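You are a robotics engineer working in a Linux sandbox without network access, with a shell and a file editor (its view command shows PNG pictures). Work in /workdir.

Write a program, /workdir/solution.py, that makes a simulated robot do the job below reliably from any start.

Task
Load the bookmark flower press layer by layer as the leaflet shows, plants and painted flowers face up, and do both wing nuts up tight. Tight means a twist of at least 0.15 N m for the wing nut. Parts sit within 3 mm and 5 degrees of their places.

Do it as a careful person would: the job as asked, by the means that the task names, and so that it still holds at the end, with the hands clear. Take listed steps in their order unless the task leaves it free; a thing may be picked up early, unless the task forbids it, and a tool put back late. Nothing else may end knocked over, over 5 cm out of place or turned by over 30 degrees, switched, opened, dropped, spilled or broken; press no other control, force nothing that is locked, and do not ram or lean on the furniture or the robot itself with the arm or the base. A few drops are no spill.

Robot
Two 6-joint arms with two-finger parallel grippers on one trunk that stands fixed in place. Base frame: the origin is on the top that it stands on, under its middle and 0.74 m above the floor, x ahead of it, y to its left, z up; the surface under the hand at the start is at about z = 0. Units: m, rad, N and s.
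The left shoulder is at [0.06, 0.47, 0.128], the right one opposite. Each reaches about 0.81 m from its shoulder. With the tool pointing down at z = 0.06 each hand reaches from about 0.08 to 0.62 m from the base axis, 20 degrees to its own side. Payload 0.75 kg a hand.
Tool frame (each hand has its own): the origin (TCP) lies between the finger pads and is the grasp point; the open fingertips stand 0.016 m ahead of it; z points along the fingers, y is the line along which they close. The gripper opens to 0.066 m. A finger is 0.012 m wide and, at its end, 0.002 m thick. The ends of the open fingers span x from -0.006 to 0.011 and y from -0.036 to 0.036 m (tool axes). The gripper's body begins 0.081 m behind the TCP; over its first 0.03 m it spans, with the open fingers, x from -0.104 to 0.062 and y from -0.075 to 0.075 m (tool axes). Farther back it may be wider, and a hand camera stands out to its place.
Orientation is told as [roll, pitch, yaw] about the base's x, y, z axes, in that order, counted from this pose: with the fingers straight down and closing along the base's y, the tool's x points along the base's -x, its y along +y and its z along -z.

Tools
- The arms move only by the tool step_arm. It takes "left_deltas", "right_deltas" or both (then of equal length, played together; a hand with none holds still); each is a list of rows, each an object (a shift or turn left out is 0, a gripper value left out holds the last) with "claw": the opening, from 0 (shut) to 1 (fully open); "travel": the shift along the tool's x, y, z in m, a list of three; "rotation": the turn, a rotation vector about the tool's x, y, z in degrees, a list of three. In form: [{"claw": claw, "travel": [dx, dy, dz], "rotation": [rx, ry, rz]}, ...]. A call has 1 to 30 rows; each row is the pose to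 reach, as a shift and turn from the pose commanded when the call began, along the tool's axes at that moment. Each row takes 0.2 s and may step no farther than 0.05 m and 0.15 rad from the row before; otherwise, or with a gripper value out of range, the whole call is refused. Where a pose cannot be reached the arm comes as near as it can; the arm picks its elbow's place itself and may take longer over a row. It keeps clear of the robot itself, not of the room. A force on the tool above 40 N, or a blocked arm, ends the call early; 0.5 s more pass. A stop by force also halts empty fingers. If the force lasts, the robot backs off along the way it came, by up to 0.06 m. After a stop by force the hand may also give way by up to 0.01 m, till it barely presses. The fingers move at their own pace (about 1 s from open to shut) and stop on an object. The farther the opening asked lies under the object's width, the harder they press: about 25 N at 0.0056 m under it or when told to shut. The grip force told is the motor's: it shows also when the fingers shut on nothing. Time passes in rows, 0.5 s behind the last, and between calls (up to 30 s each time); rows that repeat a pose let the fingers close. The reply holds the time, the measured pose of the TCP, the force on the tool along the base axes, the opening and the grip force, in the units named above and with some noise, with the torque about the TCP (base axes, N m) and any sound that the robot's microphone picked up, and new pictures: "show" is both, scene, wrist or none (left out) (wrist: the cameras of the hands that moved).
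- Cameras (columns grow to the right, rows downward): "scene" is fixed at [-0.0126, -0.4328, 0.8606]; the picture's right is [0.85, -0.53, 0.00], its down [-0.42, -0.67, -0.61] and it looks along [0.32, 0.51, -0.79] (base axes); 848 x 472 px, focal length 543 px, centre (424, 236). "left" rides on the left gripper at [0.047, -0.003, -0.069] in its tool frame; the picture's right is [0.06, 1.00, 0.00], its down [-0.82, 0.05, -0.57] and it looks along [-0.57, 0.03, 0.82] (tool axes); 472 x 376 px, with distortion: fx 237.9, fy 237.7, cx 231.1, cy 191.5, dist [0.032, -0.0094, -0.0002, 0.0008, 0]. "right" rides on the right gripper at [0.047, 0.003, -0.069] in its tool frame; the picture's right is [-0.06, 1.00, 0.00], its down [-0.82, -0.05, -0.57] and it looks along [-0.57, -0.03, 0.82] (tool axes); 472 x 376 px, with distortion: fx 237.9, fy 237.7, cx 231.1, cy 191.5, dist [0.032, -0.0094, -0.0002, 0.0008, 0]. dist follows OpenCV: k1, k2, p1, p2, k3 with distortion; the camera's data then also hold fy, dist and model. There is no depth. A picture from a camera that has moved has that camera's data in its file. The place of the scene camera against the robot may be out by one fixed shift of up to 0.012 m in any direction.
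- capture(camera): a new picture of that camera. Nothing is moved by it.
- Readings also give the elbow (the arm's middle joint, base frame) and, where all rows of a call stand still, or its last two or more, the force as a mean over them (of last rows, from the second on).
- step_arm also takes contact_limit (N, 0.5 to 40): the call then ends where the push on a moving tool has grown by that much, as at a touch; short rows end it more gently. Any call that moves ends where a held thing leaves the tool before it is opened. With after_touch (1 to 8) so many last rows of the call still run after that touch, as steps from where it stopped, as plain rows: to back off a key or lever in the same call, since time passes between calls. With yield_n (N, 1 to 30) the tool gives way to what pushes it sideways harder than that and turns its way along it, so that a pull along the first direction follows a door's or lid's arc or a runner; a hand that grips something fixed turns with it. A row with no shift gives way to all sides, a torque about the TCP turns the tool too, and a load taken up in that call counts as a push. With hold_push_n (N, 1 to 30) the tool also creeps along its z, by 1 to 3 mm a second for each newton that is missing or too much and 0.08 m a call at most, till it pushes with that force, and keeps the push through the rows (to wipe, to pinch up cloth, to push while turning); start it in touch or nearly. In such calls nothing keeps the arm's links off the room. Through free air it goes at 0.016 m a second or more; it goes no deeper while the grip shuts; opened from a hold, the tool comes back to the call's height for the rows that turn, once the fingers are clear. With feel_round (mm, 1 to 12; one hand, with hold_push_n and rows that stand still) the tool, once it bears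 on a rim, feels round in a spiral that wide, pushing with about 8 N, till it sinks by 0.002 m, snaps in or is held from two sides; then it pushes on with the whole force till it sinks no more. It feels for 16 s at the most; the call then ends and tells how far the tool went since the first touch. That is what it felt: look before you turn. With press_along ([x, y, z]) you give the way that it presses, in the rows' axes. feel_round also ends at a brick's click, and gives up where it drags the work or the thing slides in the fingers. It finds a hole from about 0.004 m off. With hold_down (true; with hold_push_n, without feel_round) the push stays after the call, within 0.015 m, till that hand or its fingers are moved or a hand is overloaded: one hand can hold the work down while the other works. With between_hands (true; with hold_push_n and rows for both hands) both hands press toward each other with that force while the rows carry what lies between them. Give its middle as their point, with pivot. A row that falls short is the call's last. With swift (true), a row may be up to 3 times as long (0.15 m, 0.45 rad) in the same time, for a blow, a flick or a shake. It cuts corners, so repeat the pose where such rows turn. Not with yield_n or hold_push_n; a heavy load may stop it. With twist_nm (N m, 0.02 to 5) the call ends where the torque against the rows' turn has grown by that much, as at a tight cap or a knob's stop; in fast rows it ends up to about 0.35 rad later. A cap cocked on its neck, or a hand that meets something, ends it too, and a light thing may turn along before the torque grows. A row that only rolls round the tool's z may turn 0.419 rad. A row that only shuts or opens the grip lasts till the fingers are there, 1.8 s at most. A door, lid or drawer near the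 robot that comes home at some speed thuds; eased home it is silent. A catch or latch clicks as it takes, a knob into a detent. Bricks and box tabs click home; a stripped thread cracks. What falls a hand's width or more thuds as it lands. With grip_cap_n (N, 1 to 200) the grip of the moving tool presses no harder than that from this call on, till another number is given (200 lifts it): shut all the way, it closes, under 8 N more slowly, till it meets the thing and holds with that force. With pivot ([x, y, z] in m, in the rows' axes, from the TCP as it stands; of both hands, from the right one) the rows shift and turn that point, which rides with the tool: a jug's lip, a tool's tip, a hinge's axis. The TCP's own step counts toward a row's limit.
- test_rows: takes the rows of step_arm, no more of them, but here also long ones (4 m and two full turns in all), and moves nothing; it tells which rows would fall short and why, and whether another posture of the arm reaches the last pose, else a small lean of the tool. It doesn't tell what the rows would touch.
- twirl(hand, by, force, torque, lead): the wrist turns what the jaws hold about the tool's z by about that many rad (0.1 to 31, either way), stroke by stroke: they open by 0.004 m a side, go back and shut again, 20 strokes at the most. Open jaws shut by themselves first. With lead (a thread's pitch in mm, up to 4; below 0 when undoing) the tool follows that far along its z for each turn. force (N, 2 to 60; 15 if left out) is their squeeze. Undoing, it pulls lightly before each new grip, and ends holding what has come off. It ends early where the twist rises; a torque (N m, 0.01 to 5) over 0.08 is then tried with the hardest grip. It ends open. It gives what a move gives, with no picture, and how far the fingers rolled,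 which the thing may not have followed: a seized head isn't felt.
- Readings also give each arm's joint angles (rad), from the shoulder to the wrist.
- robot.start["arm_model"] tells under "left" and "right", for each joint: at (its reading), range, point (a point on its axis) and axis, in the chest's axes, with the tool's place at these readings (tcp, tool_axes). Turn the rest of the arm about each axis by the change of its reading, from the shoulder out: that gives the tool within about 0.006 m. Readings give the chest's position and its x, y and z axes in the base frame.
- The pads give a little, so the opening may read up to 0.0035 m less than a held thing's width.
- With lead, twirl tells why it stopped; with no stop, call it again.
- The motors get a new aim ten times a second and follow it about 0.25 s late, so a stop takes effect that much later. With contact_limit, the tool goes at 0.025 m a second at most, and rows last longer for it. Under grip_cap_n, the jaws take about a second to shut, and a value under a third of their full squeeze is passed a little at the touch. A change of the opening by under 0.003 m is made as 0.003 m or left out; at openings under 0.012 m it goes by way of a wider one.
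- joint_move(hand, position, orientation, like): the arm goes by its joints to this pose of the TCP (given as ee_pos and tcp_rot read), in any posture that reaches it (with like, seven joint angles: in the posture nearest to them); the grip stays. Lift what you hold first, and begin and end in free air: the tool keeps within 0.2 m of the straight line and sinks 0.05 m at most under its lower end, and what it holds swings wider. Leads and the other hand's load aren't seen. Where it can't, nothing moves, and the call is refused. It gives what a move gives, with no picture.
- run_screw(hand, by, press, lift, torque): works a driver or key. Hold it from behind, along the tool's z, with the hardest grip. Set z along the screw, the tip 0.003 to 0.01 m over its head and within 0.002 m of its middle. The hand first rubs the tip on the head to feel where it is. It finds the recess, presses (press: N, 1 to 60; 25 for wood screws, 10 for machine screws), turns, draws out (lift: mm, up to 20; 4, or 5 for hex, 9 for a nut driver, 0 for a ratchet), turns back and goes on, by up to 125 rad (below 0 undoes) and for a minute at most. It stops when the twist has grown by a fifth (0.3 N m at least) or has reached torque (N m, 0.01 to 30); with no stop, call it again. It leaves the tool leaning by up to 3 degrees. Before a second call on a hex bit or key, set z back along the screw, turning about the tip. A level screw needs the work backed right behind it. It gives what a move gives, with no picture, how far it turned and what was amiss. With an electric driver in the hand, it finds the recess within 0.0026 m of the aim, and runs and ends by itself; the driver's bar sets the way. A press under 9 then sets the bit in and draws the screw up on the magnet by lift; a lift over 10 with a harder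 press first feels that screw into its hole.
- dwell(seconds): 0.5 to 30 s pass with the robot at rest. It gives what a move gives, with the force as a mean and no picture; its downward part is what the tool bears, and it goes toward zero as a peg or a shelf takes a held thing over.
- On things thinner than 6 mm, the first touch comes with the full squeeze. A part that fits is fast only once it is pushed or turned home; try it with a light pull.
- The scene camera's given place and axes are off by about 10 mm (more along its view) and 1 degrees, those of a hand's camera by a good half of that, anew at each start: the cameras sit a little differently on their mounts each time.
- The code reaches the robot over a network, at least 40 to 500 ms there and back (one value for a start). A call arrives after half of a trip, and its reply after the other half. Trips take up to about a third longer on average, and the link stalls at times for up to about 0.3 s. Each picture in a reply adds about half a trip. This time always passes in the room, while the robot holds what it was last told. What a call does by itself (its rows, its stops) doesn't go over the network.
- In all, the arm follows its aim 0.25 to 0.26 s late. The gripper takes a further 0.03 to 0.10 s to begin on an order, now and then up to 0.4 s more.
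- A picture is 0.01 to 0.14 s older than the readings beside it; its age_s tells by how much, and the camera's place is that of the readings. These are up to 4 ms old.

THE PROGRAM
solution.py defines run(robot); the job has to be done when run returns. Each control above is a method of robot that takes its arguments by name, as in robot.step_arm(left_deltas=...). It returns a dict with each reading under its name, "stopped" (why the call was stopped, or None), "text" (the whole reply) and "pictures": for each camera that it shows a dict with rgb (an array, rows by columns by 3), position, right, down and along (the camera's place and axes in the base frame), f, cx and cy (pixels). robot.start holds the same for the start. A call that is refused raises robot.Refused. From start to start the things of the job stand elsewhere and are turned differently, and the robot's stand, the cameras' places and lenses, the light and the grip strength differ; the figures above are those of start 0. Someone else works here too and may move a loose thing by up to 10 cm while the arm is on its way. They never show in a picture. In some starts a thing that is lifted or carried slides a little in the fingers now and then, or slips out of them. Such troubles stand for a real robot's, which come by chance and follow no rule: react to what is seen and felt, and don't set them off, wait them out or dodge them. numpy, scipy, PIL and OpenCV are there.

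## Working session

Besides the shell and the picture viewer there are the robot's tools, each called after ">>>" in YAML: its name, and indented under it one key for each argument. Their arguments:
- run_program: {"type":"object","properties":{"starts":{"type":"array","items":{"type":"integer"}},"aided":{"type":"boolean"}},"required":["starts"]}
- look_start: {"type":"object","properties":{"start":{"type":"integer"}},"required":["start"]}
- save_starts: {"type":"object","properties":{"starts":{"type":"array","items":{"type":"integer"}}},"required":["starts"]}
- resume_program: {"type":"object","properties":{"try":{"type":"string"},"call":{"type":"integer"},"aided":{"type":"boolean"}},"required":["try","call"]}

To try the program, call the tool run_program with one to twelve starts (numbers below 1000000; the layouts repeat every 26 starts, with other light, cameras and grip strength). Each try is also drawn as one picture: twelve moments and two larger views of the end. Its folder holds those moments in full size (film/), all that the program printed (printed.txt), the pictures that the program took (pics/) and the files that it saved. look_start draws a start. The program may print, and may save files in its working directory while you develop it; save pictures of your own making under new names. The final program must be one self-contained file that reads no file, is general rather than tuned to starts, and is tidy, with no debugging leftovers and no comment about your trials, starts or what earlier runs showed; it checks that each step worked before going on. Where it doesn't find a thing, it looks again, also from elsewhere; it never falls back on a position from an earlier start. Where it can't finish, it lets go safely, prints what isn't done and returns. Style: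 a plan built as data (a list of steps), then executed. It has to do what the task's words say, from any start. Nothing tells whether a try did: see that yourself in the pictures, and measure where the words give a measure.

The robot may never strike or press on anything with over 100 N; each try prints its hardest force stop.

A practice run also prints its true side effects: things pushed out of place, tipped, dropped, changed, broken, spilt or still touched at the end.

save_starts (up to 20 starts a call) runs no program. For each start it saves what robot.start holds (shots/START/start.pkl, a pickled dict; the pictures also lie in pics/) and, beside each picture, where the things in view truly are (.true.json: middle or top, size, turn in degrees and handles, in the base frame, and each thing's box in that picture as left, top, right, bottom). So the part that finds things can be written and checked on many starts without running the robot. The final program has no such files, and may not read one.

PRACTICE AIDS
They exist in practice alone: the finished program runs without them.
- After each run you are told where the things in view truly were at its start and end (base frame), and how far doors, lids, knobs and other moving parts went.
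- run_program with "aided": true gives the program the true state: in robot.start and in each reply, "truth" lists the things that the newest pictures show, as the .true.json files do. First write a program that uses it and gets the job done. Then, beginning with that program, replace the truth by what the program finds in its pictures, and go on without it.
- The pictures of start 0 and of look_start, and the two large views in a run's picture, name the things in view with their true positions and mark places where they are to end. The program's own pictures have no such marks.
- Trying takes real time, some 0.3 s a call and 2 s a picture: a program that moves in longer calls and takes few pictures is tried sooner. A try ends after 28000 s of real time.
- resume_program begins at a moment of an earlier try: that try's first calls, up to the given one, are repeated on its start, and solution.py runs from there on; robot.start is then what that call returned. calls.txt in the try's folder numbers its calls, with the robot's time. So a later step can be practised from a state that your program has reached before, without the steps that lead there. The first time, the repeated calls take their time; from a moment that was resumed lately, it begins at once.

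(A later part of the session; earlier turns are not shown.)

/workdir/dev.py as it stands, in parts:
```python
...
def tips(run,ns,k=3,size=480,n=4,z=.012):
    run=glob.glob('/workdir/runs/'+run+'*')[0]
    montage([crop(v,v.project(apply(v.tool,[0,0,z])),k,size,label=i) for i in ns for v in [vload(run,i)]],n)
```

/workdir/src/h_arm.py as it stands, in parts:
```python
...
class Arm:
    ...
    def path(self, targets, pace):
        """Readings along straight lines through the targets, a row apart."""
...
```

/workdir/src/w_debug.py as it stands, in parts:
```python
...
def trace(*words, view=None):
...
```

```bash
cd /workdir && ls -la --time-style=full-iso runs/019_start0/trace.txt runs/019_start5/trace.txt runs/019_start9/trace.txt runs/019_start19/trace.txt runs/019_start0/views/001.pkl runs/019_start9/views/001.pkl | cut -c30-; sed -n '/STEP (.fasten., .wing nut., 1/,/STEP/p' runs/019_start9/trace.txt | grep -v settle | cut -c1-170 | sed -e 's/look left n [0-9]* surprise.*odd/odd/' | tail -52
```

```text
66 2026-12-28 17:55:25.460826883 +0000 runs/019_start0/trace.txt
43 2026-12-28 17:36:37.773193395 +0000 runs/019_start0/views/001.pkl
48 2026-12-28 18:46:39.408688836 +0000 runs/019_start19/trace.txt
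74 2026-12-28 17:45:12.140854427 +0000 runs/019_start5/trace.txt
31 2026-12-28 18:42:40.960699544 +0000 runs/019_start9/trace.txt
43 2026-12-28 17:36:39.439614976 +0000 runs/019_start9/views/001.pkl
c500 t939 noted [('wing nut', [-109.0, 79.0, 8.0])]
c502 t947 v147 odd 2 tool [-102.7   61.3   68. ]
c502 t947 noted [('wing nut', [-109.0, 78.0, 8.0])]
c503 t951 v148 odd 1 tool [-100.    62.9   68.9]
c503 t951 noted [('wing nut', [-107.0, 74.0, 2.0])]
c503 t951 nut [-109.2   78.3    7.4] axis [-0. -0.  1.] wings [0. 1. 0.] 0.73
c504 t956 v149 odd 3 tool [-106.8   77.3   59.8]
c504 t956 take nut left lean 0.0 moved [ 0.2  0.3 -0.  -4.9 -6.6  1.5] grip [ 0. -0.  9.] 0.0
c513 t968 gripped 0.0322 off [-0.1 -1.5  0.2 -1.7 -4.1  1.4]
c514 t969 v150 odd 3 tool [-108.9   77.4   50.9]
c514 t969 held [-0.6 -1.5 -1.2  8.9  6.4 -0.9] 0.96
c515 t974 v151 odd 2 tool [-15.2  80.1 123.4]
c515 t974 held [-0.2 -0.1  0.7 -0.  -4.8 -0.9] 0.97
c515 t974 press [-22.3  -0.6] 1.00 [-22.8  -0.1] 85.73 1.00 [0.8 0.4 9.4]
c516 t976 v152 odd 2 tool [-17.2  78.6  98.5]
c516 t976 held [-0.2 -0.   0.4 -1.   2.  -0.5] 1.00
c519 t0 v153 odd 1 tool [-15.7  80.8  92.4]
c519 t0 held [ 0.2 -0.  -0.4  1.9 -3.4  0.6] 0.99
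c521 t0 v154 odd 1 tool [-16.2  81.7  86.9]
c521 t0 held [ -1.    0.    0.1   1.  -51.4   0.5] 0.99
c521 t0 dipped [ 0.1  1.2 -1.7] [  3.8 -65.4] [ 0.6 -1.9  3.7]
c522 t986 v155 odd 1 tool [-15.6  82.5  84.2]
c522 t986 held [ 1.5  0.1 -1.6 -3.1 68.3 -5.3] 0.99
c522 t986 started [ 0.2  0.2 -2.8] [  3.9 -10.7] [ 2.9 -2.5  4.6]
c525 t0 v156 odd 1 tool [-15.9  82.3  84.2]
c525 t0 on bolt [-16.5  82.7  65. ] -115 off 0 1.00 1.00
c526 t993 v157 look right n 1335 surprise [-0.  -0.3 -0.1  1.1  0.3 -1. ] odd 1 tool [-29.9 -78.2  98.2]
c526 t993 press [-21.8  -0.7] 0.96 [-21.9  -0.7] 85.59 1.00 [ 0.9  1.1 10.2]
c535 t1004 gripped 0.0577 off [0.8 0.7 0.4 7.1 3.1 3.8]
c537 t0 v158 odd 1 tool [-15.6  82.6  84.2]
c537 t0 on bolt [-16.3  82.8  65. ] -115 off 0 0.98 0.98
c538 t1009 v159 odd 1 tool [-14.6  83.8  85.1]
c538 t1009 on bolt [-16.1  82.8  65.3] -115 off 0 0.53 0.43
c542 t1020 NOTE step_arm stopped in row 20 (left hand): the torque grew by the amount asked; the commanded pose is now the measured one ['stopped in row 20 (left hand): t
c542 t1020 spin the left arm stopped: stopped in row 20 (left hand): the torque grew by the amount asked; the commanded pose is now the measured one
c542 t1020 stroke roll 0.269 lag [0. 0. 0. 0. 0. 0.] twist 0.00 gap 17.4 [ 2.4 -3.1  1.8]
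c543 t1021 wrench roll 0.284 lag [  2.7   0.   -0.8  -1.9   3.3 -14.9] twist 0.06 gap 17.4 [ 3.  -4.6  1.4]
c544 t1022 wrench roll 0.287 lag [  3.2   0.4  -1.4  -1.6   2.6 -42.5] twist 0.34 gap 17.8 [ 3.6 -3.3  1.8]
c545 t1023 wrench roll 0.301 lag [  5.2  -0.2  -0.8  -1.9   3.3 -58.4] twist 0.46 gap 17.8 [ 5.9 -8.4  3.6]
c546 t1024 wrench roll 0.302 lag [  5.3   0.   -1.5  -2.    3.8 -59.3] twist 0.47 gap 17.8 [-0.3 -0.8 -1. ]
c548 t1027    TRUTH wing nut [0.35, -0.096, 0.068] 97.0 1 
c548 t1027    TRUTH wing nut [0.357, 0.07, 0.074] 139.0 1 
c548 t1027    TRUTH press base [0.354, -0.013, 0.038] -93.0 1 
c549 t0 v160 odd 1 tool [-16.3  82.1  89.3]
c549 t0 on bolt [-17.6  84.2  65. ] -41 off -10 0.77 0.91
c556 t0 v161 odd 4 tool [-19.2  83.4 114.1]
c556 t0 press [-20.1   0.2] 0.99 [-20.2   0.2] 87.07 0.53 [ 1.   1.1 10.6]
c556 t0    TRUTH wing nut [0.35, -0.096, 0.069] 97.0 0 
c556 t0    TRUTH wing nut [0.358, 0.07, 0.073] 139.0 0 
c556 t0    TRUTH press base [0.354, -0.013, 0.038] -93.0 0 
c556 t0 STATE 11 saved at call 556
c556 t0 === STEP ('fasten', 'wing nut', -1)
```

```bash
cd /workdir && sed -n '/STEP (.fasten., .wing nut., -1/,/STEP/p' runs/019_start9/trace.txt | grep -vE 'settle|TRUTH (press|corr|pansy|pink|fern|paint|blue|leaf|col|penc|washer)|0.203, 0.048' | sed -e 's/look [a-z]* n [0-9]* surprise.*odd/odd/' | cut -c1-150 | sed -n '/dipped/,/STEP/p' | head -90
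```

```text
c298 t0 dipped [ 0.8  1.5 -1.6] [ 17.3 -32.2] [1.2 1.6 9.2]
c299 t507 v101 odd 2 tool [-13.5 -79.4  84.1]
c299 t507 held [ 0.1  0.1 -0.4 -8.9  3.8 -9.6] 0.97
c299 t507 started [ 1.5  2.3 -2.3] [31.3 -1.4] [-6.5 -8.8  1.9]
c302 t0 v102 odd 5 tool [-14.4 -79.   84.2]
c302 t0 on bolt [-14.3 -80.7  65.6] -1 off 1 0.99 0.99
c303 t514 v103 odd 1 tool [-14.6  77.7  95.7]
c303 t514 press [-14.6   2.6] 1.00 [-14.3   2. ] 90.68 0.94 [0.5 0.4 6. ]
c310 t523 gripped 0.0577 off [ 0.3  0.5 -0.4  9.7  3.4  6.9]
c312 t0 v104 odd 0 tool [-14.4 -79.2  84.3]
c312 t0 on bolt [-14.2 -80.7  65.6] -1 off -0 0.98 0.98
c313 t528 v105 odd 1 tool [-13.3 -80.3  84.3]
c313 t528 on bolt [-14.3 -80.8  65.4] -1 off -0 0.89 0.89
c317 t541 stroke roll 2.589 lag [  7.2 -22.1   1.4   4.8  -5.2   5. ] twist 0.05 gap 17.0 [-1.9 -3.  -4.7]
c319 t543    TRUTH wing nut [0.359, -0.096, 0.073] 125.0 0 
c319 t543    TRUTH wing nut [0.141, -0.143, 0.007] 48.0 90 
c320 t0 v106 odd 1 tool [-16.2 -83.   86.7]
c320 t0 on bolt [-15.7 -81.2  64.8] -55 off -3 0.91 0.92
c321 t547 v107 odd 1 tool [-15.9 -83.2  87.2]
c321 t547 on bolt [-15.7 -81.3  64.7] 125 off -0 0.85 0.86
c326 t561 stroke roll 2.590 lag [  3.2 -11.1   1.1   5.    1.7   4.4] twist 0.11 gap 17.0 [6.4 6.1 1.4]
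c328 t564    TRUTH wing nut [0.36, -0.096, 0.073] -54.0 0 
c328 t564    TRUTH wing nut [0.141, -0.143, 0.007] 48.0 90 
c329 t0 v108 odd 1 tool [-15.5 -82.9  78.9]
c329 t0 on bolt [-15.7 -81.3  64.2] 125 off -2 0.95 0.95
c330 t568 v109 odd 2 tool [-17.  -83.9  79.2]
c330 t568 on bolt [-15.6 -81.3  64.2] 126 off 0 0.88 0.88
c336 t583 stroke roll 2.584 lag [  7.3 -25.7   8.2   4.9  -7.9   6. ] twist 0.02 gap 18.1 [ 8.5  9.3 -0.9]
c338 t586    TRUTH wing nut [0.36, -0.096, 0.072] 127.0 0 
c338 t586    TRUTH wing nut [0.141, -0.143, 0.007] 48.0 90 
c339 t0 v110 odd 1 tool [-15.7 -82.6  86.7]
c339 t0 on bolt [-15.5 -81.2  63.5] 127 off -1 0.94 0.94
c340 t589 v111 odd 1 tool [-15.5 -82.1  86.3]
c340 t589 on bolt [-15.5 -81.1  63.7] 127 off -0 0.87 0.87
c343 t601 stroke roll 2.582 lag [  5.7 -11.    6.8   3.4  -9.5   7.7] twist 0.06 gap 18.1 [-0.4 -1.1  0.5]
c345 t604    TRUTH wing nut [0.36, -0.096, 0.072] -58.0 0 
c345 t604    TRUTH wing nut [0.141, -0.143, 0.007] 48.0 90 
c346 t0 v112 odd 2 tool [-14.2 -80.2  82.4]
c346 t0 on bolt [-15.1 -80.8  63.1] 122 off -6 0.91 0.91
c347 t608 v113 odd 1 tool [-14.4 -80.5  82.1]
c347 t608 on bolt [-15.1 -80.8  63.1] 122 off -0 0.85 0.84
c351 t620 stroke roll 2.589 lag [ 11.5 -24.1   6.4   7.4   4.9   2.8] twist 0.03 gap 18.1 [10.6  9.5 -3.1]
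c353 t623    TRUTH wing nut [0.353, -0.096, 0.071] 171.0 1 
c353 t623    TRUTH wing nut [0.141, -0.143, 0.007] 48.0 90 
c354 t0 v114 odd 4 tool [ -5.8 -84.1  90.2]
c354 t0 on bolt [-22.3 -81.8  62.8] -117 off -64 0.07 0.24
c354 t0 TROUBLE the wing nut does not stand on its bolt
c354 t0    TRUTH wing nut [0.353, -0.096, 0.071] 171.0 1 
c354 t0    TRUTH wing nut [0.141, -0.143, 0.007] 48.0 90 
c363 t643 v115 odd 1 tool [-14.2 -41.7 140.9]
c363 t643 press [-22.9  -0.5] 0.95 [-22.9   0.5] 85.67 0.54 [0.8 0.6 9. ]
c364 t646 v116 odd 3 tool [-29.4 -82.7 114.8]
c365 t649 v117 odd 2 tool [-29.8 -83.3 115.5]
c365 t649 on bolt [-29.2 -82.4  63.1] 168 off -6 0.49 0.91
c367 t656 v118 odd 2 tool [-15.9  81.7  93. ]
c367 t656 press [-23.   -1.6] 0.81 [-23.   -0.6] 85.62 0.98 [0.8 0.5 9.4]
c374 t665 gripped 0.0577 off [-0.1  0.  -0.9 -9.3  6.5 -9.5]
c376 t0 v119 odd 2 tool [-29.7 -83.3  82.9]
c376 t0 on bolt [-29.  -82.4  62.9] 168 off 0 0.98 0.98
c377 t670 v120 odd 0 tool [-29.8 -83.5  81.7]
c377 t670 on bolt [-29.  -82.5  62.8] 168 off -0 0.93 0.93
c381 t682 stroke roll 2.596 lag [  6.8 -22.7   1.2   6.7  -1.3   3.7] twist 0.03 gap 17.4 [ 4.2  3.  -4.1]
c383 t684    TRUTH wing nut [0.346, -0.098, 0.071] -57.0 0 
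c383 t684    TRUTH wing nut [0.141, -0.143, 0.007] 48.0 90 
c384 t0 v121 odd 1 tool [-30.3 -83.3  84.6]
c384 t0 on bolt [-29.2 -82.7  62.3] 123 off -5 0.92 0.92
c385 t688 v122 odd 0 tool [-29.9 -83.   85. ]
c385 t688 on bolt [-29.2 -82.8  62.1] 123 off -0 0.87 0.87
c389 t701 stroke roll 2.587 lag [  2.1 -16.    4.5   3.9  -4.7   3.6] twist 0.07 gap 16.6 [ 1.1  2.8 -2.4]
c391 t704    TRUTH wing nut [0.347, -0.098, 0.07] 123.0 0 
c391 t704    TRUTH wing nut [0.141, -0.143, 0.007] 48.0 90 
c392 t0 v123 odd 1 tool [-28.1 -84.7  77.1]
c392 t0 on bolt [-28.6 -83.   61.6] 123 off -6 0.94 0.93
c393 t707 v124 odd 1 tool [-26.7 -84.6  77. ]
c393 t707 on bolt [-28.6 -83.   61.6] 123 off -0 0.87 0.87
c399 t722 stroke roll 2.586 lag [  1.8 -13.5   8.1   1.9  -0.9   7.6] twist 0.03 gap 17.8 [ 1.3  1.8 -2.4]
c401 t724    TRUTH wing nut [0.346, -0.098, 0.07] -54.0 0 
c401 t724    TRUTH wing nut [0.141, -0.143, 0.007] 48.0 90 
c402 t0 v125 odd 1 tool [-29.9 -86.6  77.5]
c402 t0 on bolt [-28.7 -83.3  61. ] 126 off -3 0.84 0.84
c403 t728 v126 odd 2 tool [-30.3 -87.1  76.6]
c403 t728 on bolt [-28.7 -83.2  61.2] 126 off -0 0.85 0.85
c408 t740 stroke roll 2.584 lag [  1.8 -16.4   7.    7.5   0.6   6.2] twist 0.07 gap 17.8 [ 8.6 11.6  1.1]
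c410 t743    TRUTH wing nut [0.346, -0.098, 0.069] 125.0 0 
c410 t743    TRUTH wing nut [0.141, -0.143, 0.007] 48.0 90 
c411 t0 v127 odd 0 tool [-31.2 -85.3  79.8]
c411 t0 on bolt [-29.  -83.4  60.5] 125 off -5 0.91 0.91
c412 t746 v128 odd 1 tool [-31.1 -85.4  80. ]
c412 t746 on bolt [-28.9 -83.4  60.6] 125 off -0 0.86 0.86
c417 t767 stroke roll 2.585 lag [11.6 -6.2 -0.8  8.8 -7.5  9.7] twist 0.07 gap 18.5 [1.8 1.6 5. ]
```

```bash
cd /workdir && python - <<'E'
from dev import *
import time
for n in (1,20,40,60,80,100,110,120,130,140,150,160):
    print(n,time.strftime('%H:%M:%S',time.gmtime(os.path.getmtime('runs/019_start9/views/%03d.pkl'%n))),[l.split()[:2] for l in open('runs/019_start9/trace.txt') if ' v%d '%n in l][0])
tips('019_start9',[153,154,155,156,158,159,160,161])
E
sed -n '/STEP (.lay., .washer., 1/,/TROUBLE/p' runs/019_start0/trace.txt | sed -e 's/look [a-z]* n [0-9]* surprise.*odd/odd/' | cut -c1-150
```

```text
1 17:36:39 ['c2', 't0']
20 17:39:05 ['c51', 't0']
40 17:41:37 ['c105', 't209']
60 17:44:35 ['c175', 't0']
80 17:46:54 ['c236', 't0']
100 17:49:57 ['c298', 't0']
110 18:00:59 ['c339', 't0']
120 18:07:35 ['c377', 't670']
130 18:20:54 ['c421', 't773']
140 18:30:43 ['c475', 't889']
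150 18:32:30 ['c514', 't969']
160 18:37:55 ['c549', 't0']
c224 t360 === STEP ('lay', 'washer', 1)
c226 t367 v75 odd 1 tool [-113.9  -28.4  107.4]
c226 t367 noted [('washer', [-115.0, -25.0, 19.0])]
c227 t368 v76 odd 2 tool [-112.4  -26.2   54.1]
c227 t368 grasp washer left [-115.2  -25.1   19. ] 0.0013176107950051462 held [ 3.  0. 11.] cost 0.00
c228 t370 settle 1 worst 0.85
c234 t377 settle 5 worst 0.97
c235 t379 gripped 0.0192 off [ 0.4 -0.1  0.7 -0.6  0.2  5. ]
c236 t381 v77 odd 0 tool [-113.3  -25.8   53.8]
c236 t381 held [ 0.1 -0.2 -0.4 -0.7  5.5  0. ] 0.98
c237 t384 v78 odd 1 tool [-11.2  80.5 122. ]
c237 t384 held [-0.5  0.1  0.7 -1.8  6.4  0. ] 0.80
c237 t384 press [-14.8   0.5] 1.00 [-14.7   0.2] 90.37 0.81 [0.8 0.2 9.3]
c239 t387 v79 odd 3 tool [-13.6  81.6  90.5]
c239 t387 held [ 0.4 -0.  -0.7 -1.   9.5  0. ] 0.98
c247 t396 settle 8 worst 0.87
c248 t0 v80 odd 3 tool [-12.7  80.2  85.6]
c248 t0 held [ 0.3 -0.  -0.5 -1.6 10.3  0. ] 0.98
c251 t0 v81 odd 1 tool [-13.2  81.2  75.6]
c251 t0 held [  1.6  -0.1  -3.5   0.4 -57.    0. ] 0.80
c251 t0 entry [-1.9  1.6 -1.7] [-1.8  2.   3.3]
c253 t402 v82 odd 1 tool [-10.4  81.7 119.3]
c253 t402 held [  -1.4    0.     2.8   -1.  -195.7    0. ] 0.78
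c253 t402 press [-15.1   0.8] 0.98 [-14.9   0.5] 90.41 0.81 [0.8 0.2 9.3]
c255 t406 v83 odd 4 tool [-10.9  79.8  86.6]
c255 t406 held [ -0.2   0.1   0.4  -0.9 -10.8  -0.1] 0.98
c261 t413 settle 6 worst 0.88
c262 t0 v84 odd 19 tool [-10.   79.1  83.2]
c262 t0 held [ -0.    0.    0.1  -0.2 -14.2  -0. ] 1.00
c266 t0 v85 odd 7 tool [-10.3  78.6  75.9]
c266 t0 held [ -7.9   0.4  12.4  18.6 587.2   0.8] 0.78
c266 t0 entry [  3.7  -3.  -17.2] [-8.6  9.2  5.5]
c268 t422 v86 odd 8 tool [-11.1  77.5 103.9]
c268 t422 in place? [-0.432  0.292 -0.   ] 0.32 True
c268 t422 TROUBLE the washer does not lie in its place
```

View /workdir/tmp/a.png

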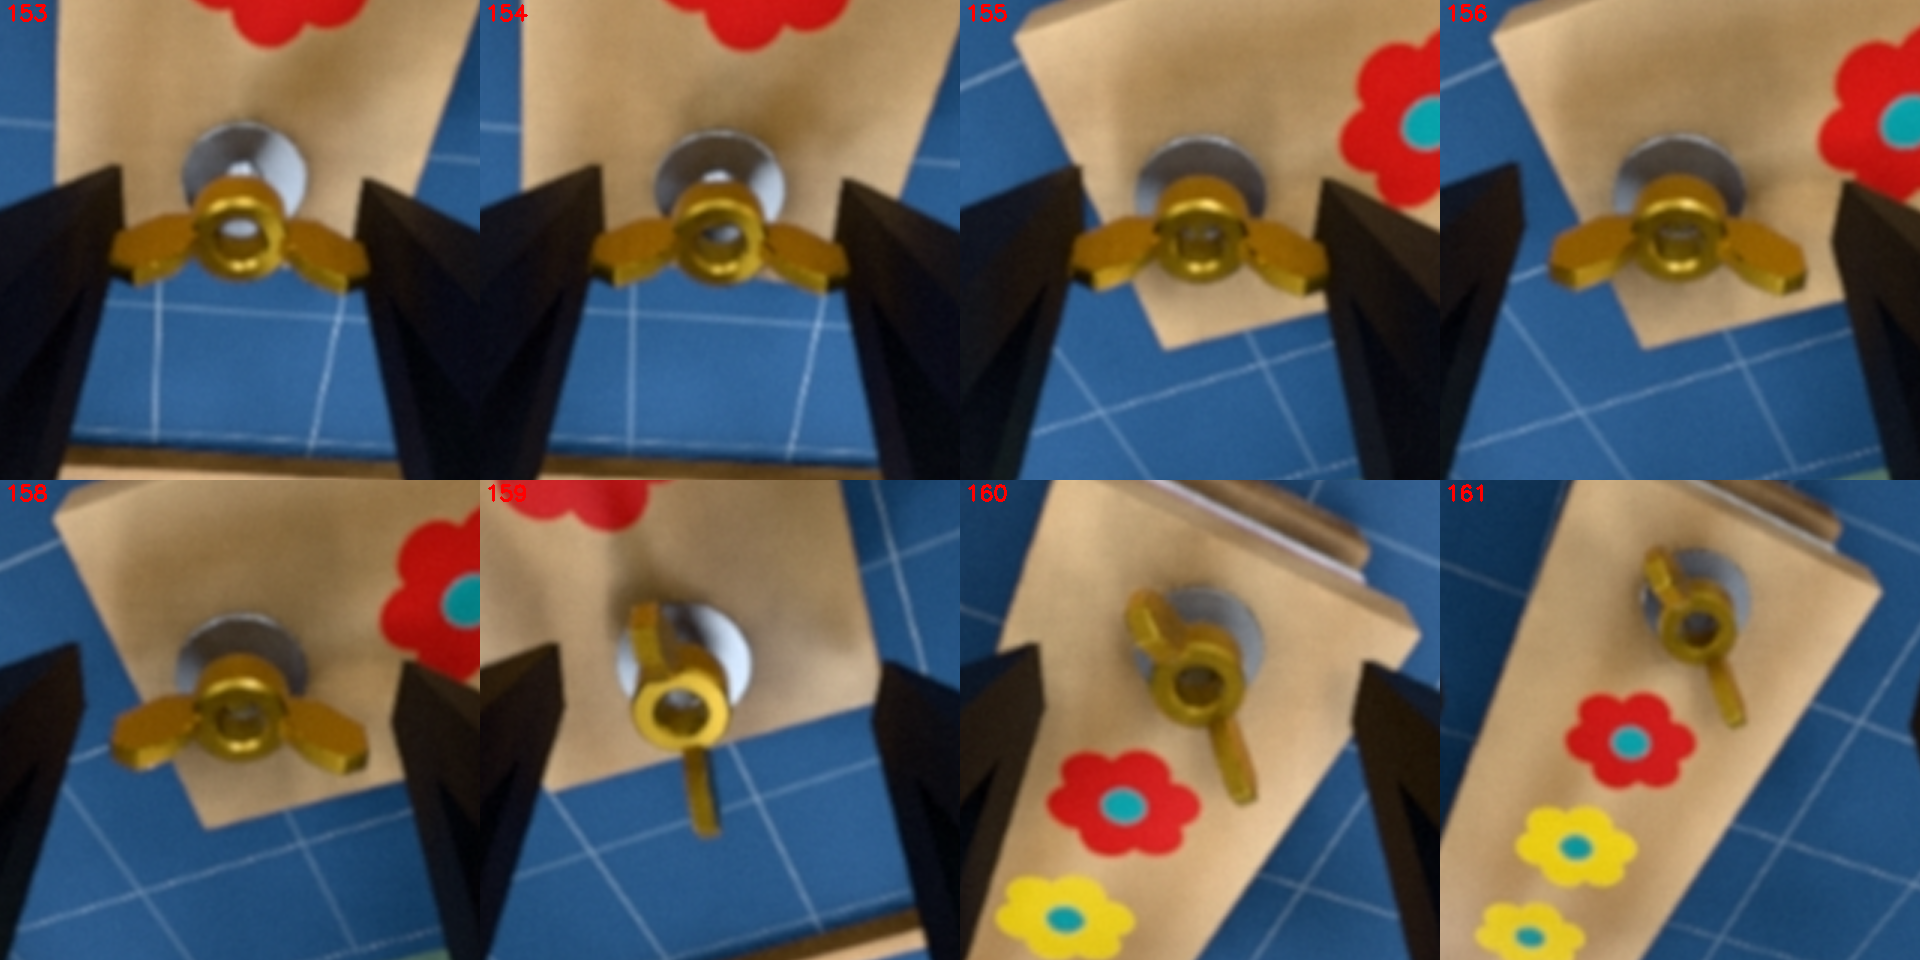

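```bash
cd /workdir; ls; wc -l src/*.py; cat build.sh; nproc; ls runs | tail -20
```

```text
build.sh
dev.py
exp
pics
runs
shots
solution.py
src
start0
t.py
t1.py
t10.py
t11.py
t12.py
t2.py
t3.py
t4.py
t5.py
t6.py
t7.py
t8.py
t9.py
tab.py
tmp
v.py
   142 src/a_geom.py
   104 src/b_view.py
   118 src/c_grid.py
   285 src/d_edges.py
   114 src/e_nut.py
   214 src/f_find.py
    53 src/g_room.py
   356 src/h_arm.py
   368 src/m_job.py
   191 src/n_nuts.py
   180 src/o_screw.py
    77 src/w_debug.py
    68 src/z_main.py
  2270 total
#!/bin/bash
cat /workdir/src/[a-w]_*.py ${1:-/workdir/src/z_main.py} > /workdir/solution.py
2
005_start1
005_start3
005_start4
006_start3
007_start3
008_start3
009_start3
010_start3
011_start3
012_start3
013_start3
014_start3
015_start3
016_start3
017_start3
018_start3
019_start0
019_start19
019_start5
019_start9
```

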